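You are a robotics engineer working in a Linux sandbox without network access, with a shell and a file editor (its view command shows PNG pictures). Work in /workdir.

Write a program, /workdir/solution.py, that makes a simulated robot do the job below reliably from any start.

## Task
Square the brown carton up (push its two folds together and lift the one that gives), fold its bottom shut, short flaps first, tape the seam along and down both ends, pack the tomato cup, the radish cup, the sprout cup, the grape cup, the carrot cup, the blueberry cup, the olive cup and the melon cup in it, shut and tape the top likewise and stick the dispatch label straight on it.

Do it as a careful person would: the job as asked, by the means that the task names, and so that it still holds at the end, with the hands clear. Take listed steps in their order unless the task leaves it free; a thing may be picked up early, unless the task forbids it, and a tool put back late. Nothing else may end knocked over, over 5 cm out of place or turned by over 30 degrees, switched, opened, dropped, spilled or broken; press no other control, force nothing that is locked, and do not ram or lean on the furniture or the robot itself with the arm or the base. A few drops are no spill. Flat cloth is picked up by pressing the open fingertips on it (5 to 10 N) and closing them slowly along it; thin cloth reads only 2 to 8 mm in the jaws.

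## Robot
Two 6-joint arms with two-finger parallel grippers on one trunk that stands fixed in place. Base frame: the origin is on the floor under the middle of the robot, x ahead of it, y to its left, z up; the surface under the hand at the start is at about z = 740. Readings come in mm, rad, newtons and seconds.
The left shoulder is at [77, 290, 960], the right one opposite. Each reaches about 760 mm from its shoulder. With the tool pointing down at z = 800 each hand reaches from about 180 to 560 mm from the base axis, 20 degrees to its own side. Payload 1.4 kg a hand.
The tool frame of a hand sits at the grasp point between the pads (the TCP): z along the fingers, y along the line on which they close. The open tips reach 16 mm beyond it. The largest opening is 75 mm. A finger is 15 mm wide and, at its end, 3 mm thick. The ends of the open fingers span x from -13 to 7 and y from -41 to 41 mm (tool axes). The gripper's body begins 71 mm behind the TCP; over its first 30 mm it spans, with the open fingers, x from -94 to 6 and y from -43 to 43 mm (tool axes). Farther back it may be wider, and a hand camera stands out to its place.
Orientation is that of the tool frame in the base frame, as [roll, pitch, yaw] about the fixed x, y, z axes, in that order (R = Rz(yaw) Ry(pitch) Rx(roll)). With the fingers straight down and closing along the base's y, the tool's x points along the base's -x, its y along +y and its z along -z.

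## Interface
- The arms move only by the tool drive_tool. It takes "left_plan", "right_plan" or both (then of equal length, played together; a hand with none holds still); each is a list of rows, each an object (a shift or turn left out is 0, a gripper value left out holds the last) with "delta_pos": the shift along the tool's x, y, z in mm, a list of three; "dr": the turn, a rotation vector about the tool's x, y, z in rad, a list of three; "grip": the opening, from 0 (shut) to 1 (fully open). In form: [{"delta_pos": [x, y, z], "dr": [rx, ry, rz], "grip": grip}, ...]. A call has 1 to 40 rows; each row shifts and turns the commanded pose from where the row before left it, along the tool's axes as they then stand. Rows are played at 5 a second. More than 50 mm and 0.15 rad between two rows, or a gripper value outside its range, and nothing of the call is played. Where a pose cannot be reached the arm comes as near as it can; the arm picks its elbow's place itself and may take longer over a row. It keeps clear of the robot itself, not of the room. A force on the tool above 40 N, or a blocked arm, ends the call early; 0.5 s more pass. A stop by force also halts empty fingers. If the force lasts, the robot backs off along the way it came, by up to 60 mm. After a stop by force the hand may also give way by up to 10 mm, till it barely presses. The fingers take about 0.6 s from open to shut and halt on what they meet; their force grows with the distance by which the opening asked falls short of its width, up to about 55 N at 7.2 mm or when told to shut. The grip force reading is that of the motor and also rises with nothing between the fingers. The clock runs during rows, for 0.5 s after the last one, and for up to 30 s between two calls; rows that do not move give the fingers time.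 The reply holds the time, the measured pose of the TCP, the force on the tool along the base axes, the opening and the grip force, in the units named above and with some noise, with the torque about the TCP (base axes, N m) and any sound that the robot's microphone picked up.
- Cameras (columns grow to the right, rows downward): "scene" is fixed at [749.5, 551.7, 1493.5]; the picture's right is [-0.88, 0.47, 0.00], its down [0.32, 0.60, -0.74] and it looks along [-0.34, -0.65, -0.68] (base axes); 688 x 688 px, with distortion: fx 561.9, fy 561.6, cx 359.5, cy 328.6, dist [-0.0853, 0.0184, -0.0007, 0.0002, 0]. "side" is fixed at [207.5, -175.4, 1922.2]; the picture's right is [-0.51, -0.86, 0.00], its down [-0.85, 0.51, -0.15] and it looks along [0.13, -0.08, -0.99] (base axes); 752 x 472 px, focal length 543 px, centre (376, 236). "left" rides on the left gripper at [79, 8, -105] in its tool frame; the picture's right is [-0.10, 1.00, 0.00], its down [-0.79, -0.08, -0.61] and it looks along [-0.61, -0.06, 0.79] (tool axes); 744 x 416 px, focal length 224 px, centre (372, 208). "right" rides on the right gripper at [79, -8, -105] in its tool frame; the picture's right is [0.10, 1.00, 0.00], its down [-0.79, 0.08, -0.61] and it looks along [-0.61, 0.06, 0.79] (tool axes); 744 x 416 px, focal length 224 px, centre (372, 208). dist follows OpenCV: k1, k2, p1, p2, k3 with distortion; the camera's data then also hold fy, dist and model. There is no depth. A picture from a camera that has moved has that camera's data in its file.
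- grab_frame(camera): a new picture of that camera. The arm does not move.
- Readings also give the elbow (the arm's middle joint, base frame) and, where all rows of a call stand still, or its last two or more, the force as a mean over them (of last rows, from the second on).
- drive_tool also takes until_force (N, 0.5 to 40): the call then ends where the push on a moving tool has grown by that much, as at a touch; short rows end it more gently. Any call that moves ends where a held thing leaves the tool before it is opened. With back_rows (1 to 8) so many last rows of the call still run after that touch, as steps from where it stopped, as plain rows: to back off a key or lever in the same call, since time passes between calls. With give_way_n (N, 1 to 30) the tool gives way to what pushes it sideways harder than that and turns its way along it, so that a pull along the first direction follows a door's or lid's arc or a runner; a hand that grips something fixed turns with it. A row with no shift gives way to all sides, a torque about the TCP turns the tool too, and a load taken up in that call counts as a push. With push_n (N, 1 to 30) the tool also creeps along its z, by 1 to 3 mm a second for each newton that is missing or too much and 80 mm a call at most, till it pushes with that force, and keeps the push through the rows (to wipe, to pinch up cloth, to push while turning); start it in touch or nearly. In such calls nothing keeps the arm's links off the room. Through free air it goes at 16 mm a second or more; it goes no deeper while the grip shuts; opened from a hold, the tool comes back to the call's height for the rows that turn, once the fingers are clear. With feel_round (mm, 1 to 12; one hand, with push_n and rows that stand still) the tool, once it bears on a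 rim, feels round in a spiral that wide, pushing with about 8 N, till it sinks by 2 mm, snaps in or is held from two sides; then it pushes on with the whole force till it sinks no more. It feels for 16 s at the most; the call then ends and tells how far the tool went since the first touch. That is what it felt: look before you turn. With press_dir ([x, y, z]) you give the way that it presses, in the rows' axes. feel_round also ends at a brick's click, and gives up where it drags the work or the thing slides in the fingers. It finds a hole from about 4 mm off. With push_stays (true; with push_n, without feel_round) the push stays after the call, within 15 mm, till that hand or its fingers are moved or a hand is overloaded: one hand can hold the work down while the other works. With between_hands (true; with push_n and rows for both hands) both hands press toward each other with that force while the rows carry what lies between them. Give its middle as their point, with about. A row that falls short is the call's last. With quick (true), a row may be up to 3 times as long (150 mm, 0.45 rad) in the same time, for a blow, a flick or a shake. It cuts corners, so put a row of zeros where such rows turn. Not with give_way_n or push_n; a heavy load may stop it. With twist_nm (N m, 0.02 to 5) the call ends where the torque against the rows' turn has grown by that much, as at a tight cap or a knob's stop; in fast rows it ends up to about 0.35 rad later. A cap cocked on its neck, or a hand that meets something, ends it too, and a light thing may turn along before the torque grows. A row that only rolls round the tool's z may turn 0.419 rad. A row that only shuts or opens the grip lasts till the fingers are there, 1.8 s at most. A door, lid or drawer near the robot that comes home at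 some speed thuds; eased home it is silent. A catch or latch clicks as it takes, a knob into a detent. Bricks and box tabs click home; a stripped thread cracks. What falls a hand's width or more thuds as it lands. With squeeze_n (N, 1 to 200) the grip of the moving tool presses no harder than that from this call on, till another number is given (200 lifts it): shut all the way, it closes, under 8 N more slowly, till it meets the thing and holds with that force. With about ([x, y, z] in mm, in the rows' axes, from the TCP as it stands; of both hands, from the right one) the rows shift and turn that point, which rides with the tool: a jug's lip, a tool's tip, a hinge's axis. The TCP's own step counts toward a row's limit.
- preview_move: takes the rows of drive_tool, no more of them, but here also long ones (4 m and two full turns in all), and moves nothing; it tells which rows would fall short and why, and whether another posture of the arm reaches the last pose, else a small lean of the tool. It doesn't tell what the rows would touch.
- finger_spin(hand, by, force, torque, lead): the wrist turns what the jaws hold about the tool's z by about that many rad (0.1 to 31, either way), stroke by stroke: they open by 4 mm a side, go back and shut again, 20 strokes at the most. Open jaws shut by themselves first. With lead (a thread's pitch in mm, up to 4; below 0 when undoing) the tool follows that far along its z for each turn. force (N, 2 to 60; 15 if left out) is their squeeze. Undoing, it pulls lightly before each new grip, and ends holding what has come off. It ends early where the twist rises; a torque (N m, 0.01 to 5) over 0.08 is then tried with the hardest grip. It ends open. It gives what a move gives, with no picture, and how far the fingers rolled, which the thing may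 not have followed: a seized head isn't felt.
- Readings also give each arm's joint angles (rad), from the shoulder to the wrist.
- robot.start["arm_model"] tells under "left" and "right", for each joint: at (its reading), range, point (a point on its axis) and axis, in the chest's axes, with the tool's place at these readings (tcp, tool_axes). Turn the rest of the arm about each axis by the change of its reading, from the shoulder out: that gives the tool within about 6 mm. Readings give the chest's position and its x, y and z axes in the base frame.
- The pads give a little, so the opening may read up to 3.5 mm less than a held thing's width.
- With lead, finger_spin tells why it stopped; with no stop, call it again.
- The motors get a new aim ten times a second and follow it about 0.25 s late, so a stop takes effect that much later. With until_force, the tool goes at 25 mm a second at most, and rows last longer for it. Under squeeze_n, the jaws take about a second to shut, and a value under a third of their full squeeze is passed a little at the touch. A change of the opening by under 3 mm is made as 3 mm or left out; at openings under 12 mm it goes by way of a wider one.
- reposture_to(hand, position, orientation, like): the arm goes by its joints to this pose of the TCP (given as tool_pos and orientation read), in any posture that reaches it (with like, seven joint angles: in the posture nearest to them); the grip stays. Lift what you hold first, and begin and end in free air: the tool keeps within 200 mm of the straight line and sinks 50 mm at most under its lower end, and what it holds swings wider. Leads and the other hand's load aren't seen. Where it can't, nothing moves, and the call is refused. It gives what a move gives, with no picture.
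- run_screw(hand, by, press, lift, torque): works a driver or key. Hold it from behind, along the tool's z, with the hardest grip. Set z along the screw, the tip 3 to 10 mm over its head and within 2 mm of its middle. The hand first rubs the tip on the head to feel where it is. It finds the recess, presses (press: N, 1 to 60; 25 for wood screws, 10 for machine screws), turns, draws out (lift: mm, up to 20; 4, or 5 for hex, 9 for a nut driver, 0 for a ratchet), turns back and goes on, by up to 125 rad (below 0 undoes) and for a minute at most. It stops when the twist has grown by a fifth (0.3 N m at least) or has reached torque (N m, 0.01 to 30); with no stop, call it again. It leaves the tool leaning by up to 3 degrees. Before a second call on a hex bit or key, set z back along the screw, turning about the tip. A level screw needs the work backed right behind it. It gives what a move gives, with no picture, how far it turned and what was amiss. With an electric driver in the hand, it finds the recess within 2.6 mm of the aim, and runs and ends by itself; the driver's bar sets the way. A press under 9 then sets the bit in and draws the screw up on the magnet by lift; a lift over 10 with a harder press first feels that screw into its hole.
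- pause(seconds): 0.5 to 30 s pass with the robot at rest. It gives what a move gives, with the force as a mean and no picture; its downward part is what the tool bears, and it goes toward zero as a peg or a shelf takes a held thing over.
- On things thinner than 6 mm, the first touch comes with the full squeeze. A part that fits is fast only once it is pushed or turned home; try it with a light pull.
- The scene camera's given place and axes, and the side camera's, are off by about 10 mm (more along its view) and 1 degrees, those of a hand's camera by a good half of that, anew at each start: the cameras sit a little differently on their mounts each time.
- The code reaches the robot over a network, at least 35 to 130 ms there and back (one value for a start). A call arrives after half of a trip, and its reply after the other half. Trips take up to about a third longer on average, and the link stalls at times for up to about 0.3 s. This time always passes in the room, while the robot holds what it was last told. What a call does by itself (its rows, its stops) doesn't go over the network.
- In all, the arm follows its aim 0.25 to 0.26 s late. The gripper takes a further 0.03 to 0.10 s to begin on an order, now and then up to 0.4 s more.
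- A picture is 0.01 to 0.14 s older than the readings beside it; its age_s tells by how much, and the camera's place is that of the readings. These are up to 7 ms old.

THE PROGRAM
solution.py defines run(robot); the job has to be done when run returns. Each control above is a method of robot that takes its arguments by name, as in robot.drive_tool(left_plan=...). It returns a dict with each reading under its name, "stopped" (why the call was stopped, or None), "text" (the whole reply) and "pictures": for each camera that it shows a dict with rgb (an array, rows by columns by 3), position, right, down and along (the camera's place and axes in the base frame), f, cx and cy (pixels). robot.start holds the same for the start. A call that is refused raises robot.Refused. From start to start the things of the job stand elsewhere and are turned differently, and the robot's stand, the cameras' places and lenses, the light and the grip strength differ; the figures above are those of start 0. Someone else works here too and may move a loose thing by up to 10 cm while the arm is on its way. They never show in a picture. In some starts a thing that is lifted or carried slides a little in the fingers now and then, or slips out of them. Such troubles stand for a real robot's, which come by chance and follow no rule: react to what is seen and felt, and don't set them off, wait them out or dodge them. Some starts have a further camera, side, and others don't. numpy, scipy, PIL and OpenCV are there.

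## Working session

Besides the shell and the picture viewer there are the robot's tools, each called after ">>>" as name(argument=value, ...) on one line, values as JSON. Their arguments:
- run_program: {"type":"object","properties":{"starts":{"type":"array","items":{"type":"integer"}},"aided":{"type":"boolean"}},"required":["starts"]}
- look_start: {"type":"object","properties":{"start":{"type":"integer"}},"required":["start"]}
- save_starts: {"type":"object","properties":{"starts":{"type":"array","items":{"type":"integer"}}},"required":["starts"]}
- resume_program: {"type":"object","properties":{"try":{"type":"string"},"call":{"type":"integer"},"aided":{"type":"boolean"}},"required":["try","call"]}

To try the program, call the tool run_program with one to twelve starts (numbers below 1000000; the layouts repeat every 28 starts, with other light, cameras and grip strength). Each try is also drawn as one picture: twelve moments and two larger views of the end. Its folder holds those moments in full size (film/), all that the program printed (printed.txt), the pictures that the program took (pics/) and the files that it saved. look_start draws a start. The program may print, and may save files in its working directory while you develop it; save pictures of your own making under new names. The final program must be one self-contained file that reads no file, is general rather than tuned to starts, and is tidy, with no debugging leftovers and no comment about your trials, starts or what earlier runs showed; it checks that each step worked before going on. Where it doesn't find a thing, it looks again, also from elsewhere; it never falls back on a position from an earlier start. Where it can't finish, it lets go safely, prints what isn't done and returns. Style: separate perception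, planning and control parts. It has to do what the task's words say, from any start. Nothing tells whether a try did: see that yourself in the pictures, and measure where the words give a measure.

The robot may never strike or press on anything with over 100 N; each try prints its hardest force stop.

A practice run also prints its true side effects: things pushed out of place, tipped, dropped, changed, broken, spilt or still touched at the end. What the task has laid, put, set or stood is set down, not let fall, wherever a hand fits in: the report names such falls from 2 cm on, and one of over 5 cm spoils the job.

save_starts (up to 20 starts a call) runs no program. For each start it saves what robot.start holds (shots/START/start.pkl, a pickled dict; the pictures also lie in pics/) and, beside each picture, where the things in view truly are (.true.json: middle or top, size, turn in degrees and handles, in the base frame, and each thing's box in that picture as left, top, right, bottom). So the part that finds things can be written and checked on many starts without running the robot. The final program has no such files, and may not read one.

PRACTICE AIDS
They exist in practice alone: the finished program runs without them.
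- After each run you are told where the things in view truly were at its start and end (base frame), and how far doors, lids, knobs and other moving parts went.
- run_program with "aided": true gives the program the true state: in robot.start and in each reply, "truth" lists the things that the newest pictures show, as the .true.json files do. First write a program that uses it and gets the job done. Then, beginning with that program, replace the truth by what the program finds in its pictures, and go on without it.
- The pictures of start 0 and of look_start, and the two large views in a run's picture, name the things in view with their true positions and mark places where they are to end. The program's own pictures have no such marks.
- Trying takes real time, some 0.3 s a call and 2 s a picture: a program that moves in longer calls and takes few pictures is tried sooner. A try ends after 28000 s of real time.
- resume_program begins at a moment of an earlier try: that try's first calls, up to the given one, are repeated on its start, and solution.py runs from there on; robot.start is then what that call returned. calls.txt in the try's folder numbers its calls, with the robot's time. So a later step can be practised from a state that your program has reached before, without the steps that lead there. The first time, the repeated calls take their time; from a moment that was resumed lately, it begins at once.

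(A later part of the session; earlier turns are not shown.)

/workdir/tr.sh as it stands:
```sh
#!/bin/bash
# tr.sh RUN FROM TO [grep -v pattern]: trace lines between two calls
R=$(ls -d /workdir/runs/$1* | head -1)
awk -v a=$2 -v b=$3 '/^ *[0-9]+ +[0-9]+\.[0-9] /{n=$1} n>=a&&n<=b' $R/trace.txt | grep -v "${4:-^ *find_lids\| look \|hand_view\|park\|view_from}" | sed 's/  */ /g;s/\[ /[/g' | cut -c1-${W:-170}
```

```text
truly, at the end (base frame, mm): brown carton middle [511.0, -79.0, 790.0], turned -83.0 degrees; dispatch label middle [467.0, -81.0, 840.0], turned 7.0 degrees; key fob middle [305.0, -895.0, 748.0], turned -78.0 degrees
truly, parts that move: brown carton back bottom flap turns from 90 (shut) to 0 (open) degrees: 0 at the start, -9.5 to 90.4 on the way, 90 at the end; brown carton left bottom flap turns from 90 (shut) to 0 (open) degrees: 0 at the start, 0 to 154.7 on the way, 89.7 at the end; brown carton right bottom flap turns from 90 (shut) to 0 (open) degrees: -0 at the start, -0 to 154.3 on the way, 89.7 at the end; brown carton left wall turns from 90 (shut) to 0 (open) degrees: 2 at the start, 2 to 119.2 on the way, 90.5 at the end; brown carton front bottom flap turns from 90 (shut) to 0 (open) degrees: 0 at the start, -2.1 to 90.5 on the way, 90 at the end; brown carton back wall turns from 90 (shut) to 0 (open) degrees: 178 at the start, 45 to 178 on the way, 89.5 at the end; brown carton right wall turns from 90 (shut) to 0 (open) degrees: 2 at the start, 2 to 135 on the way, 90.5 at the end; brown carton left top flap turns from 90 (shut) to 0 (open) degrees: 0 at the start, -1.3 to 107.3 on the way, 89.8 at the end
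[survey 58] [ready_gun 90] [square_up 149] [stand_up 163] [seal_bottom 333] [turn_over 360] [pack 609] [seal_top 824] [gun_back 841] [label 870]

start 302: the program ran to its end; ended at 549 s after 246 calls; force stops 0; side effects: none; picture: runs/118_start302/film.png
truly, at the start (base frame, mm): brown carton middle [393.0, 63.0, 742.0], turned -86.0 degrees; tomato cup middle [442.0, 456.0, 770.0], turned 161.0 degrees; brown carton inside top [351.0, 60.0, 828.0], turned -86.0 degrees; radish cup middle [458.0, -539.0, 770.0], turned -125.0 degrees; sprout cup middle [308.0, 353.0, 770.0], turned -139.0 degrees; grape cup middle [743.0, 318.0, 770.0], turned -127.0 degrees; carrot cup middle [571.0, 315.0, 770.0], turned -84.0 degrees; blueberry cup middle [494.0, 286.0, 770.0], turned -88.0 degrees; olive cup middle [412.0, 361.0, 770.0], turned -63.0 degrees; melon cup middle [525.0, 440.0, 770.0], turned -104.0 degrees; dispatch label middle [584.0, -497.0, 815.0], turned -110.0 degrees; brown carton back bottom flap middle [314.0, -113.0, 752.0], turned to 0.0 degrees (shut 90.0, open 0.0); brown carton front bottom flap middle [302.0, 57.0, 742.0], turned to 0.0 degrees (shut 90.0, open 0.0); brown carton left bottom flap middle [303.0, 97.0, 749.0], turned to 0.0 degrees (shut 90.0, open 0.0); brown carton right bottom flap middle [321.0, -153.0, 745.0], turned to -0.0 degrees (shut 90.0, open 0.0); brown carton back wall middle [406.0, -106.0, 752.0], turned to 178.0 degrees (shut 90.0, open 0.0)
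truly, at the end (base frame, mm): brown carton middle [303.0, 155.0, 874.0], turned -83.0 degrees; tomato cup middle [442.0, 456.0, 770.0], turned 161.0 degrees; brown carton inside top [389.0, 166.0, 916.0], turned -83.0 degrees; radish cup middle [458.0, -539.0, 770.0], turned -125.0 degrees; sprout cup middle [308.0, 353.0, 770.0], turned -139.0 degrees; grape cup middle [743.0, 318.0, 770.0], turned -127.0 degrees; carrot cup middle [571.0, 315.0, 770.0], turned -84.0 degrees; blueberry cup middle [493.0, 294.0, 770.0], turned -101.0 degrees; olive cup middle [412.0, 361.0, 770.0], turned -63.0 degrees; melon cup middle [525.0, 440.0, 770.0], turned -104.0 degrees; dispatch label middle [584.0, -497.0, 815.0], turned -110.0 degrees; brown carton front bottom flap middle [337.0, 159.0, 948.0], turned to 52.9 degrees (shut 90.0, open 0.0); brown carton right bottom flap middle [398.0, 86.0, 914.0], turned to 95.4 degrees (shut 90.0, open 0.0); brown carton back bottom flap middle [441.0, 179.0, 948.0], turned to 52.7 degrees (shut 90.0, open 0.0); brown carton right wall middle [405.0, 43.0, 874.0], turned to 92.1 degrees (shut 90.0, open 0.0); brown carton left bottom flap middle [380.0, 253.0, 915.0], turned to 94.6 degrees (shut 90.0, open 0.0)
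truly, parts that move: brown carton back bottom flap turns from 90 (shut) to 0 (open) degrees: 0 at the start, -8.8 to 90.4 on the way, 52.7 at the end; brown carton front bottom flap turns from 90 (shut) to 0 (open) degrees: 0 at the start, 0 to 90.7 on the way, 52.9 at the end; brown carton left bottom flap turns from 90 (shut) to 0 (open) degrees: 0 at the start, 0 to 156.5 on the way, 94.6 at the end; brown carton right bottom flap turns from 90 (shut) to 0 (open) degrees: -0 at the start, -0 to 158 on the way, 95.4 at the end; brown carton back wall turns from 90 (shut) to 0 (open) degrees: 178 at the start, 45 to 178 on the way, 91.5 at the end; brown carton left wall turns from 90 (shut) to 0 (open) degrees: 2 at the start, 2 to 119.9 on the way, 92.1 at the end; brown carton left top flap turns from 90 (shut) to 0 (open) degrees: 0 at the start, 0 to 3.1 on the way, 1.1 at the end; brown carton front top flap turns from 90 (shut) to 0 (open) degrees: 0 at the start, 0 to 0 on the way, 0 at the end
[survey 59] [ready_gun 77] [square_up 136] [stand_up 150] FAILED in seal_bottom call 246 the carton is not as it should be

start 303: the program ran to its end; ended at 1802 s after 903 calls; force stops 0; side effects: none; picture: runs/118_start303/film.png
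truly, at the start (base frame, mm): brown carton middle [338.0, -48.0, 742.0], turned -84.0 degrees; tomato cup middle [307.0, 193.0, 770.0], turned 89.0 degrees; brown carton inside top [296.0, -52.0, 828.0], turned -84.0 degrees; radish cup middle [205.0, -649.0, 770.0], turned 16.0 degrees; sprout cup middle [483.0, 360.0, 770.0], turned 57.0 degrees; grape cup middle [220.0, 172.0, 770.0], turned -34.0 degrees; carrot cup middle [482.0, 240.0, 770.0], turned 78.0 degrees; blueberry cup middle [354.0, 340.0, 770.0], turned -123.0 degrees; olive cup middle [547.0, 95.0, 770.0], turned -92.0 degrees; melon cup middle [657.0, 271.0, 770.0], turned 111.0 degrees; dispatch label middle [366.0, -620.0, 815.0], turned -94.0 degrees; brown carton left wall middle [333.0, -8.0, 749.0], turned to 2.0 degrees (shut 90.0, open 0.0); brown carton left bottom flap middle [246.0, -18.0, 749.0], turned to 0.0 degrees (shut 90.0, open 0.0); brown carton front bottom flap middle [247.0, -58.0, 742.0], turned to 0.0 degrees (shut 90.0, open 0.0); brown carton left top flap middle [420.0, 2.0, 749.0], turned to 0.0 degrees (shut 90.0, open 0.0); brown carton back bottom flap middle [266.0, -227.0, 752.0], turned to 0.0 degrees (shut 90.0, open 0.0)
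truly, at the end (base frame, mm): brown carton middle [330.0, -82.0, 790.0], turned 89.0 degrees; dispatch label middle [366.0, -620.0, 815.0], turned -94.0 degrees; brown carton left top flap middle [416.0, -169.0, 834.0], turned to 90.0 degrees (shut 90.0, open 0.0); brown carton left wall middle [414.0, -212.0, 790.0], turned to 90.8 degrees (shut 90.0, open 0.0); brown carton right top flap middle [418.0, -2.0, 834.0], turned to 90.0 degrees (shut 90.0, open 0.0); brown carton back top flap middle [461.0, -88.0, 838.0], turned to 90.3 degrees (shut 90.0, open 0.0); brown carton front top flap middle [374.0, -83.0, 838.0], turned to 90.3 degrees (shut 90.0, open 0.0); brown carton right wall middle [420.0, 42.0, 790.0], turned to 90.8 degrees (shut 90.0, open 0.0); red tape gun middle [295.0, -473.0, 769.0], turned 27.0 degrees; brown carton back wall middle [504.0, -89.0, 790.0], turned to 89.2 degrees (shut 90.0, open 0.0); leaflet middle [689.0, -233.0, 873.0], turned -82.0 degrees; label feeder middle [392.0, -622.0, 777.0], turned -94.0 degrees
truly, parts that move: brown carton left wall turns from 90 (shut) to 0 (open) degrees: 2 at the start, 2 to 119.6 on the way, 90.8 at the end; brown carton left bottom flap turns from 90 (shut) to 0 (open) degrees: 0 at the start, 0 to 150.6 on the way, 89.7 at the end; brown carton front bottom flap turns from 90 (shut) to 0 (open) degrees: 0 at the start, -2.2 to 90.6 on the way, 90 at the end; brown carton left top flap turns from 90 (shut) to 0 (open) degrees: 0 at the start, -1.4 to 106.6 on the way, 90 at the end; brown carton back bottom flap turns from 90 (shut) to 0 (open) degrees: 0 at the start, -7.1 to 90.3 on the way, 90 at the end; brown carton back wall turns from 90 (shut) to 0 (open) degrees: 178 at the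 start, 45 to 178 on the way, 89.2 at the end; brown carton right bottom flap turns from 90 (shut) to 0 (open) degrees: -0 at the start, -0 to 157.8 on the way, 89.7 at the end; brown carton front top flap turns from 90 (shut) to 0 (open) degrees: 0 at the start, -1.5 to 90.3 on the way, 90.3 at the end
[survey 59] [ready_gun 116] [square_up 196] [stand_up 211] [seal_bottom 383] [turn_over 410] [pack 634] 677 1373.9 lean_on:2784     stopped in row 3 (right hand): the held thing left the tool;
679 1376.8 lean_on:2784     stopped in row 2 (right hand): the held thing left the tool;
691 1395.4 leave:2804       stopped in row 8 (left hand): the held thing left the tool; 
Trouble: a pose is out of the right arm's reach
Trouble: something is in the right arm's way
FAILED in seal_top call 903 the tape is not along the seam and down the end

start 304: the program ran to its end; ended at 1704 s after 836 calls; force stops 0; side effects: none; picture: runs/118_start304/film.png
truly, at the start (base frame, mm): brown carton middle [407.0, 48.0, 742.0], turned -60.0 degrees; tomato cup middle [353.0, 432.0, 770.0], turned 45.0 degrees; brown carton inside top [371.0, 27.0, 828.0], turned -60.0 degrees; radish cup middle [468.0, -488.0, 770.0], turned -143.0 degrees; sprout cup middle [564.0, 212.0, 770.0], turned 168.0 degrees; grape cup middle [337.0, 256.0, 770.0], turned 166.0 degrees; carrot cup middle [431.0, 304.0, 770.0], turned 104.0 degrees; blueberry cup middle [467.0, 402.0, 770.0], turned -117.0 degrees; olive cup middle [641.0, 322.0, 770.0], turned 132.0 degrees; melon cup middle [672.0, 421.0, 770.0], turned 118.0 degrees; dispatch label middle [618.0, -502.0, 815.0], turned -82.0 degrees; brown carton left bottom flap middle [311.0, 39.0, 749.0], turned to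 0.0 degrees (shut 90.0, open 0.0); brown carton front bottom flap middle [328.0, 2.0, 742.0], turned to 0.0 degrees (shut 90.0, open 0.0); brown carton left wall middle [387.0, 82.0, 749.0], turned to 2.0 degrees (shut 90.0, open 0.0); brown carton back bottom flap middle [412.0, -145.0, 752.0], turned to 0.0 degrees (shut 90.0, open 0.0); brown carton back wall middle [491.0, -100.0, 752.0], turned to 178.0 degrees (shut 90.0, open 0.0)
truly, at the end (base frame, mm): brown carton middle [343.0, -86.0, 790.0], turned 96.0 degrees; dispatch label middle [618.0, -502.0, 815.0], turned -82.0 degrees; brown carton right top flap middle [421.0, 4.0, 834.0], turned to 90.0 degrees (shut 90.0, open 0.0); brown carton right wall middle [417.0, 47.0, 790.0], turned to 90.8 degrees (shut 90.0, open 0.0); brown carton front top flap middle [386.0, -82.0, 838.0], turned to 90.2 degrees (shut 90.0, open 0.0); brown carton back top flap middle [473.0, -76.0, 838.0], turned to 90.3 degrees (shut 90.0, open 0.0); brown carton left top flap middle [438.0, -162.0, 834.0], turned to 90.0 degrees (shut 90.0, open 0.0); brown carton left wall middle [442.0, -205.0, 790.0], turned to 90.8 degrees (shut 90.0, open 0.0); brown carton back wall middle [516.0, -72.0, 790.0], turned to 89.2 degrees (shut 90.0, open 0.0); red tape gun middle [355.0, -442.0, 769.0], turned 49.0 degrees
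truly, parts that move: brown carton left bottom flap turns from 90 (shut) to 0 (open) degrees: 0 at the start, 0 to 154.2 on the way, 89.7 at the end; brown carton front bottom flap turns from 90 (shut) to 0 (open) degrees: 0 at the start, -0.2 to 90.5 on the way, 90 at the end; brown carton left wall turns from 90 (shut) to 0 (open) degrees: 2 at the start, 2 to 118.9 on the way, 90.8 at the end; brown carton back bottom flap turns from 90 (shut) to 0 (open) degrees: 0 at the start, -5.8 to 90.4 on the way, 90 at the end; brown carton back wall turns from 90 (shut) to 0 (open) degrees: 178 at the start, 45 to 178 on the way, 89.2 at the end; brown carton left top flap turns from 90 (shut) to 0 (open) degrees: 0 at the start, -1.7 to 107.3 on the way, 90 at the end; brown carton front top flap turns from 90 (shut) to 0 (open) degrees: 0 at the start, 0 to 90.3 on the way, 90.2 at the end; brown carton back top flap turns from 90 (shut) to 0 (open) degrees: 0 at the start, -6 to 90.3 on the way, 90.3 at the end
[survey 58] [ready_gun 91] [square_up 192] [stand_up 206] [seal_bottom 377] [turn_over 404] [pack 656] Trouble: something is in the right arm's way
Trouble: something is in the right arm's way
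Trouble: something is in the right arm's way
Trouble: something is in the right arm's way
FAILED in seal_top call 836 the carton does not move over the table

start 305: the program ran to its end; ended at 1976 s after 954 calls; force stops 1, the hardest at 42 N; side effects: none; picture: runs/118_start305/film.png
truly, at the start (base frame, mm): brown carton middle [335.0, 65.0, 742.0], turned -90.0 degrees; tomato cup middle [381.0, 431.0, 770.0], turned 19.0 degrees; brown carton inside top [293.0, 65.0, 828.0], turned -90.0 degrees; radish cup middle [293.0, -537.0, 770.0], turned -82.0 degrees; sprout cup middle [617.0, 391.0, 770.0], turned 42.0 degrees; grape cup middle [260.0, 422.0, 770.0], turned -88.0 degrees; carrot cup middle [526.0, 4.0, 770.0], turned -138.0 degrees; blueberry cup middle [301.0, 349.0, 770.0], turned 2.0 degrees; olive cup middle [518.0, 248.0, 770.0], turned 38.0 degrees; melon cup middle [528.0, 404.0, 770.0], turned -70.0 degrees; dispatch label middle [410.0, -475.0, 815.0], turned -90.0 degrees; brown carton back bottom flap middle [244.0, -105.0, 752.0], turned to 0.0 degrees (shut 90.0, open 0.0); brown carton back wall middle [335.0, -105.0, 752.0], turned to 178.0 degrees (shut 90.0, open 0.0); brown carton front bottom flap middle [244.0, 65.0, 742.0], turned to 0.0 degrees (shut 90.0, open 0.0); brown carton left bottom flap middle [248.0, 105.0, 749.0], turned to 0.0 degrees (shut 90.0, open 0.0); brown carton left wall middle [335.0, 105.0, 749.0], turned to 2.0 degrees (shut 90.0, open 0.0)
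truly, at the end (base frame, mm): brown carton middle [515.0, -80.0, 790.0], turned -83.0 degrees; dispatch label middle [476.0, -82.0, 840.0], turned 6.0 degrees; label feeder middle [437.0, -475.0, 777.0], turned -90.0 degrees; red tape gun middle [361.0, -347.0, 769.0], turned 10.0 degrees; key fob middle [205.0, -895.0, 748.0], turned -78.0 degrees
truly, parts that move: brown carton back bottom flap turns from 90 (shut) to 0 (open) degrees: 0 at the start, -7.1 to 90.4 on the way, 90 at the end; brown carton back wall turns from 90 (shut) to 0 (open) degrees: 178 at the start, 45 to 178 on the way, 89.3 at the end; brown carton front bottom flap turns from 90 (shut) to 0 (open) degrees: 0 at the start, -1.8 to 90.5 on the way, 90 at the end; brown carton left bottom flap turns from 90 (shut) to 0 (open) degrees: 0 at the start, 0 to 156.5 on the way, 89.7 at the end; brown carton left wall turns from 90 (shut) to 0 (open) degrees: 2 at the start, 2 to 116.6 on the way, 90.7 at the end; brown carton left top flap turns from 90 (shut) to 0 (open) degrees: 0 at the start, 0 to 107.3 on the way, 89.7 at the end; brown carton front top flap turns from 90 (shut) to 0 (open) degrees: 0 at the start, 0 to 90.3 on the way, 90 at the end; brown carton back top flap turns from 90 (shut) to 0 (open) degrees: 0 at the start, -2.6 to 90.3 on the way, 89.8 at the end
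[survey 58] [ready_gun 122] [square_up 203] [stand_up 217] [seal_bottom 387] [turn_over 414] 547 1119.0 lower_into_car:2 stopped in row 8 (left hand): the held thing left the tool; 
Trouble: the carrot has slipped out of the left hand
[pack 669] [seal_top 883] [gun_back 900] 933 1907.5 take:2921        stopped in row 2 (right hand): the force on the tool passed 
[label 954]

start 306: the program ran to its end; ended at 873 s after 438 calls; force stops 0; side effects: none; picture: runs/118_start306/film.png
truly, at the start (base frame, mm): brown carton middle [336.0, 5.0, 742.0], turned -111.0 degrees; tomato cup middle [415.0, 186.0, 770.0], turned 2.0 degrees; brown carton inside top [297.0, 20.0, 828.0], turned -111.0 degrees; radish cup middle [327.0, -589.0, 770.0], turned 31.0 degrees; sprout cup middle [416.0, 373.0, 770.0], turned 96.0 degrees; grape cup middle [256.0, 277.0, 770.0], turned 133.0 degrees; carrot cup middle [500.0, 181.0, 770.0], turned 66.0 degrees; blueberry cup middle [386.0, 268.0, 770.0], turned 89.0 degrees; olive cup middle [534.0, 261.0, 770.0], turned -84.0 degrees; melon cup middle [507.0, -96.0, 770.0], turned -18.0 degrees; dispatch label middle [444.0, -560.0, 815.0], turned -101.0 degrees; red tape gun middle [354.0, -391.0, 769.0], turned 10.0 degrees; brown carton left bottom flap middle [269.0, 73.0, 749.0], turned to 0.0 degrees (shut 90.0, open 0.0); brown carton left wall middle [350.0, 42.0, 749.0], turned to 2.0 degrees (shut 90.0, open 0.0); brown carton front bottom flap middle [251.0, 37.0, 742.0], turned to 0.0 degrees (shut 90.0, open 0.0); brown carton left top flap middle [432.0, 11.0, 749.0], turned to 0.0 degrees (shut 90.0, open 0.0)
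truly, at the end (base frame, mm): brown carton middle [293.0, -55.0, 874.0], turned -68.0 degrees; tomato cup middle [323.0, 349.0, 770.0], turned 31.0 degrees; brown carton inside top [374.0, -23.0, 916.0], turned -68.0 degrees; radish cup middle [327.0, -589.0, 770.0], turned 31.0 degrees; sprout cup middle [416.0, 373.0, 770.0], turned 96.0 degrees; grape cup middle [256.0, 277.0, 770.0], turned 133.0 degrees; carrot cup middle [350.0, 450.0, 770.0], turned 3.0 degrees; blueberry cup middle [386.0, 268.0, 770.0], turned 89.0 degrees; olive cup middle [534.0, 261.0, 770.0], turned -84.0 degrees; melon cup middle [503.0, 348.0, 770.0], turned -14.0 degrees; dispatch label middle [444.0, -560.0, 815.0], turned -101.0 degrees; brown carton left bottom flap middle [343.0, 54.0, 915.0], turned to 94.8 degrees (shut 90.0, open 0.0); brown carton left wall middle [327.0, 94.0, 874.0], turned to 89.7 degrees (shut 90.0, open 0.0); brown carton back bottom flap middle [415.0, -8.0, 922.0], turned to 90.5 degrees (shut 90.0, open 0.0); brown carton front bottom flap middle [333.0, -39.0, 922.0], turned to 90.4 degrees (shut 90.0, open 0.0); brown carton back wall middle [455.0, 8.0, 874.0], turned to 90.3 degrees (shut 90.0, open 0.0)
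truly, parts that move: brown carton left bottom flap turns from 90 (shut) to 0 (open) degrees: 0 at the start, 0 to 155.7 on the way, 94.8 at the end; brown carton left wall turns from 90 (shut) to 0 (open) degrees: 2 at the start, 2 to 118.4 on the way, 89.7 at the end; brown carton front bottom flap turns from 90 (shut) to 0 (open) degrees: 0 at the start, -5.6 to 90.6 on the way, 90.4 at the end; brown carton left top flap turns from 90 (shut) to 0 (open) degrees: 0 at the start, 0 to 3.6 on the way, 1 at the end; brown carton right top flap turns from 90 (shut) to 0 (open) degrees: -0 at the start, -0 to -0 on the way, 0 at the end; brown carton right wall turns from 90 (shut) to 0 (open) degrees: 2 at the start, 2 to 135 on the way, 89.7 at the end; brown carton back top flap turns from 90 (shut) to 0 (open) degrees: 0 at the start, -0.2 to 0 on the way, -0.2 at the end; brown carton front top flap turns from 90 (shut) to 0 (open) degrees: 0 at the start, 0 to 2.2 on the way, 2.2 at the end
[survey 59] [ready_gun 122] [square_up 229] [stand_up 243] Trouble: a pose is out of the right arm's reach
309 610.8 lift_gun:2567     stopped in row 5 (right hand): the held thing left the tool;
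Trouble: the tape gun has slipped out of the right hand
Trouble: something is in the right arm's way
Trouble: something is in the right arm's way
Trouble: something is in the right arm's way
Trouble: something is in the right arm's way
FAILED in seal_bottom call 438 the carton does not move over the table

start 307: the program ran to its end; ended at 1880 s after 919 calls; force stops 0; side effects: none; picture: runs/118_start307/film.png
truly, at the start (base frame, mm): brown carton middle [485.0, 65.0, 742.0], turned -90.0 degrees; tomato cup middle [512.0, 360.0, 770.0], turned 21.0 degrees; brown carton inside top [443.0, 65.0, 828.0], turned -90.0 degrees; radish cup middle [437.0, -541.0, 770.0], turned -98.0 degrees; sprout cup middle [500.0, 260.0, 770.0], turned -146.0 degrees; grape cup middle [400.0, 428.0, 770.0], turned 27.0 degrees; carrot cup middle [585.0, 452.0, 770.0], turned -112.0 degrees; blueberry cup middle [787.0, 260.0, 770.0], turned 28.0 degrees; olive cup middle [684.0, 235.0, 770.0], turned -126.0 degrees; melon cup middle [708.0, 75.0, 770.0], turned 73.0 degrees; dispatch label middle [560.0, -475.0, 815.0], turned -90.0 degrees; brown carton back bottom flap middle [394.0, -105.0, 752.0], turned to 0.0 degrees (shut 90.0, open 0.0); brown carton front bottom flap middle [394.0, 65.0, 742.0], turned to 0.0 degrees (shut 90.0, open 0.0); brown carton left bottom flap middle [398.0, 105.0, 749.0], turned to 0.0 degrees (shut 90.0, open 0.0); brown carton back wall middle [485.0, -105.0, 752.0], turned to 178.0 degrees (shut 90.0, open 0.0); brown carton left wall middle [485.0, 105.0, 749.0], turned to 2.0 degrees (shut 90.0, open 0.0)
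truly, at the end (base frame, mm): brown carton middle [509.0, -72.0, 790.0], turned -82.0 degrees; dispatch label middle [465.0, -78.0, 840.0], turned 8.0 degrees
truly, parts that move: brown carton back bottom flap turns from 90 (shut) to 0 (open) degrees: 0 at the start, -7.9 to 90.3 on the way, 90 at the end; brown carton front bottom flap turns from 90 (shut) to 0 (open) degrees: 0 at the start, -4 to 90.6 on the way, 90 at the end; brown carton left bottom flap turns from 90 (shut) to 0 (open) degrees: 0 at the start, 0 to 148.8 on the way, 89.7 at the end; brown carton back wall turns from 90 (shut) to 0 (open) degrees: 178 at the start, 45 to 178 on the way, 89.7 at the end; brown carton left wall turns from 90 (shut) to 0 (open) degrees: 2 at the start, 2 to 118.5 on the way, 90.3 at the end; brown carton left top flap turns from 90 (shut) to 0 (open) degrees: 0 at the start, -1 to 107.3 on the way, 89.8 at the end; brown carton front top flap turns from 90 (shut) to 0 (open) degrees: 0 at the start, 0 to 90.3 on the way, 90 at the end; brown carton right bottom flap turns from 90 (shut) to 0 (open) degrees: -0 at the start, -0 to 159.1 on the way, 89.7 at the end
[survey 58] [ready_gun 91] [square_up 171] [stand_up 185] [seal_bottom 358] [turn_over 385] [pack 659] [seal_top 874] [gun_back 890] [label 919]

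start 308: the program ran to its end; ended at 1348 s after 656 calls; force stops 0; side effects: none; picture: runs/118_start308/film.png
truly, at the start (base frame, mm): brown carton middle [383.0, -72.0, 742.0], turned -83.0 degrees; tomato cup middle [296.0, 189.0, 770.0], turned -66.0 degrees; brown carton inside top [341.0, -78.0, 828.0], turned -83.0 degrees; radish cup middle [264.0, -635.0, 770.0], turned -117.0 degrees; sprout cup middle [413.0, 146.0, 770.0], turned 91.0 degrees; grape cup middle [600.0, 62.0, 770.0], turned -28.0 degrees; carrot cup middle [525.0, 180.0, 770.0], turned 127.0 degrees; blueberry cup middle [469.0, 275.0, 770.0], turned 0.0 degrees; olive cup middle [655.0, 269.0, 770.0], turned -64.0 degrees; melon cup middle [579.0, -77.0, 770.0], turned 51.0 degrees; dispatch label middle [388.0, -591.0, 815.0], turned -86.0 degrees; brown carton front bottom flap middle [292.0, -84.0, 742.0], turned to 0.0 degrees (shut 90.0, open 0.0); brown carton back bottom flap middle [314.0, -252.0, 752.0], turned to 0.0 degrees (shut 90.0, open 0.0); brown carton left bottom flap middle [291.0, -44.0, 749.0], turned to 0.0 degrees (shut 90.0, open 0.0); brown carton back wall middle [405.0, -241.0, 752.0], turned to 178.0 degrees (shut 90.0, open 0.0); brown carton left wall middle [378.0, -32.0, 749.0], turned to 2.0 degrees (shut 90.0, open 0.0)
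truly, at the end (base frame, mm): brown carton middle [308.0, 40.0, 790.0], turned 85.0 degrees; tomato cup middle [460.0, 114.0, 777.0], turned 146.0 degrees; brown carton inside top [394.0, 33.0, 748.0], turned 85.0 degrees; radish cup middle [351.0, 134.0, 777.0], turned -40.0 degrees; sprout cup middle [442.0, -75.0, 777.0], turned 75.0 degrees; grape cup middle [505.0, 287.0, 764.0], turned 22.0 degrees; carrot cup middle [348.0, 303.0, 770.0], turned 141.0 degrees; blueberry cup middle [378.0, 265.0, 764.0], turned 152.0 degrees; olive cup middle [655.0, 269.0, 770.0], turned -64.0 degrees; melon cup middle [583.0, 222.0, 770.0], turned 97.0 degrees; dispatch label middle [388.0, -591.0, 815.0], turned -86.0 degrees; brown carton right top flap middle [405.0, 156.0, 877.0], turned to 0.0 degrees (shut 90.0, open 0.0); brown carton right wall middle [405.0, 156.0, 790.0], turned to 92.1 degrees (shut 90.0, open 0.0); brown carton right bottom flap middle [399.0, 113.0, 746.0], turned to 89.9 degrees (shut 90.0, open 0.0); brown carton back top flap middle [479.0, 19.0, 881.0], turned to 1.0 degrees (shut 90.0, open 0.0); brown carton back wall middle [480.0, 19.0, 790.0], turned to 87.9 degrees (shut 90.0, open 0.0)
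truly, parts that move: brown carton front bottom flap turns from 90 (shut) to 0 (open) degrees: 0 at the start, -4.3 to 90.6 on the way, 90.2 at the end; brown carton back bottom flap turns from 90 (shut) to 0 (open) degrees: 0 at the start, -7 to 90.4 on the way, 90.2 at the end; brown carton left bottom flap turns from 90 (shut) to 0 (open) degrees: 0 at the start, 0 to 155.8 on the way, 89.9 at the end; brown carton back wall turns from 90 (shut) to 0 (open) degrees: 178 at the start, 45 to 178 on the way, 87.9 at the end; brown carton left wall turns from 90 (shut) to 0 (open) degrees: 2 at the start, 2 to 116.4 on the way, 92.1 at the end; brown carton right bottom flap turns from 90 (shut) to 0 (open) degrees: -0 at the start, -0 to 157.6 on the way, 89.9 at the end; brown carton left top flap turns from 90 (shut) to 0 (open) degrees: 0 at the start, 0 to 2.9 on the way, 0.8 at the end; brown carton front top flap turns from 90 (shut) to 0 (open) degrees: 0 at the start, 0 to 1.1 on the way, 1.1 at the end
[survey 58] [ready_gun 159] [square_up 241] [stand_up 255] [seal_bottom 478] [turn_over 505] 613 1287.2 lower_into_car:2 stopped in row 6 (left hand): the held thing left the tool; 
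Trouble: the grape has slipped out of the left hand
628 1309.0 lower_into_car:2 stopped in row 6 (left hand): the held thing left the tool; 
Trouble: the grape has slipped out of the left hand
Trouble: there is no way to stand the grape cup up
Trouble: there is no way to stand the grape cup up
Trouble: there is no way to stand the grape cup up
FAILED in pack call 656 the grape cup is not packed

start 309: the program ran to its end; ended at 1913 s after 922 calls; force stops 0; side effects: none; picture: runs/118_start309/film.png
truly, at the start (base frame, mm): brown carton middle [335.0, -35.0, 742.0], turned -90.0 degrees; tomato cup middle [284.0, 150.0, 770.0], turned 17.0 degrees; brown carton inside top [293.0, -35.0, 828.0], turned -90.0 degrees; radish cup middle [228.0, -645.0, 770.0], turned -120.0 degrees; sprout cup middle [343.0, 353.0, 770.0], turned -64.0 degrees; grape cup middle [508.0, 279.0, 770.0], turned 29.0 degrees; carrot cup middle [512.0, -65.0, 770.0], turned -14.0 degrees; blueberry cup middle [619.0, 201.0, 770.0], turned -165.0 degrees; olive cup middle [591.0, 297.0, 770.0], turned 170.0 degrees; melon cup middle [578.0, 90.0, 770.0], turned -9.0 degrees; dispatch label middle [410.0, -575.0, 815.0], turned -90.0 degrees; brown carton back wall middle [335.0, -205.0, 752.0], turned to 178.0 degrees (shut 90.0, open 0.0); brown carton back bottom flap middle [244.0, -205.0, 752.0], turned to 0.0 degrees (shut 90.0, open 0.0); brown carton front bottom flap middle [244.0, -35.0, 742.0], turned to 0.0 degrees (shut 90.0, open 0.0); brown carton left wall middle [335.0, 5.0, 749.0], turned to 2.0 degrees (shut 90.0, open 0.0); brown carton right wall middle [335.0, -245.0, 745.0], turned to 2.0 degrees (shut 90.0, open 0.0)
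truly, at the end (base frame, mm): brown carton middle [514.0, -78.0, 790.0], turned -84.0 degrees; dispatch label middle [475.0, -81.0, 840.0], turned 7.0 degrees; red tape gun middle [355.0, -441.0, 769.0], turned 10.0 degrees; label feeder middle [436.0, -575.0, 777.0], turned -90.0 degrees
truly, parts that move: brown carton back wall turns from 90 (shut) to 0 (open) degrees: 178 at the start, 45 to 178 on the way, 90 at the end; brown carton back bottom flap turns from 90 (shut) to 0 (open) degrees: 0 at the start, -9.6 to 90.4 on the way, 90 at the end; brown carton front bottom flap turns from 90 (shut) to 0 (open) degrees: 0 at the start, -5.4 to 90.6 on the way, 90 at the end; brown carton left wall turns from 90 (shut) to 0 (open) degrees: 2 at the start, 2 to 120.6 on the way, 90 at the end; brown carton right wall turns from 90 (shut) to 0 (open) degrees: 2 at the start, 2 to 135 on the way, 90 at the end; brown carton right bottom flap turns from 90 (shut) to 0 (open) degrees: -0 at the start, -0 to 155.4 on the way, 89.7 at the end; brown carton left bottom flap turns from 90 (shut) to 0 (open) degrees: 0 at the start, 0 to 154.6 on the way, 89.7 at the end; brown carton left top flap turns from 90 (shut) to 0 (open) degrees: 0 at the start, -0.7 to 107.3 on the way, 89.8 at the end
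[survey 59] [ready_gun 118] [square_up 198] [stand_up 212] [seal_bottom 385] [turn_over 412] [pack 659] [seal_top 876] [gun_back 893] [label 922]
```

```bash
cd /workdir; W=135 ./tr.sh 118_start302 190 246 | grep -v "^ *$" | sed 's/pitch.*skew//' | tail -48
```

```text
222 499.6 roll:2869 R[419 35 1104] e[-1 -2 2] a2 F[-2 -5 -4] o21.8 
223 502.0 roll:2869 R[409 86 1103] e[-1 -2 4] a2 F[-2 -7 -5] o21.8 
224 503.8 roll:2869 R[402 120 1103] e[-2 -1 6] a3 F[-3 -10 -6] o21.8 
225 505.2 roll:2869 R[400 111 1127] e[-2 2 2] a3 F[3 6 -4] o21.8 
226 507.7 roll:2869 R[402 48 1190] e[-2 0 3] a1 F[3 6 -1] o21.8 
227 509.9 roll:2869 R[406 -6 1225] e[-1 -2 1] a0 F[3 6 0] o21.8 
228 511.1 roll:2869 R[405 -7 1251] e[-2 -3 3] a0 F[-3 -4 -9] o21.8 
229 519.8 leave_gun:2586 R[375 -477 865] e[7 6 6] a4 F[-5 5 -1] o21.4 
230 520.7 anchor right
231 522.5 leave_gun:2587 R[374 -476 775] e[6 7 6] a3 F[-1 -1 0] o21.8 
232 523.3 let_go:2110 R[374 -477 773] e[6 6 4] a3 F[2 -2 0] o21.8 
233 524.5 let_go:2111 R[370 -480 771] e[1 3 2] a1 F[-3 1 0] o51.5 
234 526.2 leave_gun:2590 R[369 -482 877] e[0 1 -2] a0 F[-2 1 -2] o51.5 
 fit_carton 0.14 at [403. -81. 874.] yaw -86  86 up [93, 94, 89, 91] low [0, 0, 0, 0]
 true at [389. 169. 874.] yaw -83  92 up [95, 95, 53, 53] low [0, 0, 0, 0]
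 fit_carton 0.17 at [436. -33. 874.] yaw -72  76 up [93, 94, 89, 90] low [0, 0, 0, 0]
 true at [389. 169. 874.] yaw -83  92 up [95, 95, 53, 53] low [0, 0, 0, 0]
 fit_carton 0.09 at [407. -82. 874.] yaw -85  76 up [93, 94, 89, 88] low [0, 0, 0, 0]
 true at [389. 169. 874.] yaw -83  92 up [95, 95, 53, 53] low [0, 0, 0, 0]
 fit_carton 0.12 at [410. -78. 874.] yaw -85  73 up [93, 94, 89, 87] low [0, 0, 0, 0]
 true at [389. 169. 874.] yaw -83  92 up [95, 95, 53, 53] low [0, 0, 0, 0]
 Traceback (most recent call last):
 File "solution.py", line 3447, in steps
 try: getattr(job, name)()
 ~~~~~~~~~~~~~~~~~~^^
 File "solution.py", line 3114, in seal_bottom
 self.seal(self.site)
 ~~~~~~~~~^^^^^^^^^^^
 File "solution.py", line 3104, in seal
 self.tape(True)
 ~~~~~~~~~^^^^^^
 File "solution.py", line 3088, in tape
 self.insist(lay, lambda: self.bent(HANDS, dict(near=80, far=80), near=55, far=55) and self.eyes.taped(),
 ~~~~~~~~~~~^^^^^^^^^^^^^^^^^^^^^^^^^^^^^^^^^^^^^^^^^^^^^^^^^^^^^^^^^^^^^^^^^^^^^^^^^^^^^^^^^^^^^^^^^^^^^
 "the tape is not along the seam and down the end")
 ^^^^^^^^^^^^^^^^^^^^^^^^^^^^^^^^^^^^^^^^^^^^^^^^^^
 File "solution.py", line 2992, in insist
 if done():
 ~~~~^^
 File "solution.py", line 3088, in <lambda>
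 self.insist(lay, lambda: self.bent(HANDS, dict(near=80, far=80), near=55, far=55) and self.eyes.taped(),
 ~~~~~~~~~^^^^^^^^^^^^^^^^^^^^^^^^^^^^^^^^^^^^^^^^^^^^^^^
 File "solution.py", line 3070, in bent
 flaps = self.eyes.carton(*hands, or_else=[self.world.carton.but(**failed)]).upper
 ~~~~~~~~~~~~~~~~^^^^^^^^^^^^^^^^^^^^^^^^^^^^^^^^^^^^^^^^^^^^^^^^^^^
 File "solution.py", line 2296, in carton
 raise Trouble("the carton is not as it should be")
<run_path>.Trouble: the carton is not as it should be
```

```bash
cd /workdir && grep -h "??" runs/118_start30[346]/trace.txt | sed 's/  */ /g;s/\[ /[/g' | cut -c1-150; grep -h "lags" runs/118*/trace.txt | sed 's/[][.]//g' | awk '{m=$2>$3?$2:$3; if(m>12) printf "%s/k%s ", m,$4}'
```

```text
 ?? start_strip:2876 right [362. -321. 957.] j2 -0.05 robot/b54 -47 arm 196: a pose is out of the right arm's reach
 ?? start_strip:2876 right [385. -334. 957.] j2 0.04 robot/b54 -21 arm 207: something is in the right arm's way
 ?? come_to:2698 right [564. -169. 834.] j3 0.21 carton/b13 -4 arm 233: something is in the right arm's way
 ?? come_to:2698 right [564. -169. 834.] j3 0.21 carton/b13 -4 arm 236: something is in the right arm's way
 ?? come_to:2698 right [564. -168. 834.] j3 0.21 carton/b13 -4 arm 237: something is in the right arm's way
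 ?? come_to:2698 right [564. -169. 834.] j3 0.21 carton/b13 -4 arm 237: something is in the right arm's way
 ?? hand_view:2193 right [199. -262. 1182.] j3 -1.41 robot/b44 61 arm 282: a pose is out of the right arm's reach
 ?? lift_gun:2555 right [265. -460. 879.] j5 -0.06 robot/b17 49 arm 322: a pose is out of the right arm's reach
 ?? come_to:2698 right [529. -70. 915.] j3 0.16 carton/b13 -6 arm 168: something is in the right arm's way
 ?? come_to:2698 right [528. -71. 915.] j3 0.16 carton/b13 -6 arm 165: something is in the right arm's way
 ?? come_to:2698 right [528. -70. 915.] j3 0.16 carton/b13 -6 arm 165: something is in the right arm's way
 ?? come_to:2698 right [528. -70. 915.] j3 0.16 carton/b13 -6 arm 163: something is in the right arm's waysed: -e expression #1, char 10: unterminated 's' command
```

```bash
cd /workdir; wc -l src/*.py; ls runs | tail -15; cat tr.sh; grep "??" runs/118*/trace.txt | cut -c1-220 | head -80
```

```text
   177 src/10_geometry.py
   132 src/20_kinematics.py
   113 src/30_body.py
   185 src/35_things.py
   217 src/40_views.py
    93 src/42_calibration.py
   140 src/44_outlines.py
   138 src/46_finding.py
   167 src/50_paths.py
   195 src/52_grips.py
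   302 src/54_carton_moves.py
    13 src/56_tape_moves.py
    36 src/58_label_moves.py
   263 src/60_arms.py
   213 src/70_eyes.py
   206 src/72_handling.py
   256 src/74_carton_work.py
    58 src/76_taping.py
    42 src/78_labelling.py
   224 src/80_job.py
    16 src/90_run.py
  3186 total
115_start297
116_start290
117_start293
118_start298
118_start299
118_start300
118_start301
118_start302
118_start303
118_start304
118_start305
118_start306
118_start307
118_start308
118_start309
#!/bin/bash
# tr.sh RUN FROM TO [grep -v pattern]: trace lines between two calls
R=$(ls -d /workdir/runs/$1* | head -1)
awk -v a=$2 -v b=$3 '/^ *[0-9]+ +[0-9]+\.[0-9] /{n=$1} n>=a&&n<=b' $R/trace.txt | grep -v "${4:-^ *find_lids\| look \|hand_view\|park\|view_from}" | sed 's/  */ /g;s/\[ /[/g' | cut -c1-${W:-170}
runs/118_start303/trace.txt:      ?? start_strip:2876 right [ 362. -321.  957.] j2 -0.05 robot/b54 -47 arm 196: a pose is out of the right arm's reach
runs/118_start303/trace.txt:      ?? start_strip:2876 right [ 385. -334.  957.] j2 0.04 robot/b54 -21 arm 207: something is in the right arm's way
runs/118_start304/trace.txt:      ?? come_to:2698 right [ 564. -169.  834.] j3 0.21 carton/b13 -4 arm 233: something is in the right arm's way
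runs/118_start304/trace.txt:      ?? come_to:2698 right [ 564. -169.  834.] j3 0.21 carton/b13 -4 arm 236: something is in the right arm's way
runs/118_start304/trace.txt:      ?? come_to:2698 right [ 564. -168.  834.] j3 0.21 carton/b13 -4 arm 237: something is in the right arm's way
runs/118_start304/trace.txt:      ?? come_to:2698 right [ 564. -169.  834.] j3 0.21 carton/b13 -4 arm 237: something is in the right arm's way
runs/118_start305/trace.txt:      ?? lower_into_carton:2493 left [386.  84. 998.] j3 0.26 robot/b40 52 arm 316: the carrot has slipped out of the left hand
runs/118_start306/trace.txt:      ?? hand_view:2193 right [ 199. -262. 1182.] j3 -1.41 robot/b44 61 arm 282: a pose is out of the right arm's reach
runs/118_start306/trace.txt:      ?? lift_gun:2555 right [ 265. -460.  879.] j5 -0.06 robot/b17 49 arm 322: a pose is out of the right arm's reach
runs/118_start306/trace.txt:      ?? come_to:2698 right [529. -70. 915.] j3 0.16 carton/b13 -6 arm 168: something is in the right arm's way
runs/118_start306/trace.txt:      ?? come_to:2698 right [528. -71. 915.] j3 0.16 carton/b13 -6 arm 165: something is in the right arm's way
runs/118_start306/trace.txt:      ?? come_to:2698 right [528. -70. 915.] j3 0.16 carton/b13 -6 arm 165: something is in the right arm's way
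runs/118_start306/trace.txt:      ?? come_to:2698 right [528. -70. 915.] j3 0.16 carton/b13 -6 arm 163: something is in the right arm's way
runs/118_start308/trace.txt:      ?? lower_into_carton:2493 left [364. -19. 990.] j4 0.72 left flap/b33 49 arm 346: the grape has slipped out of the left hand
runs/118_start308/trace.txt:      ?? lower_into_carton:2493 left [364. -17. 990.] j4 0.79 left flap/b33 54 arm 342: the grape has slipped out of the left hand
```

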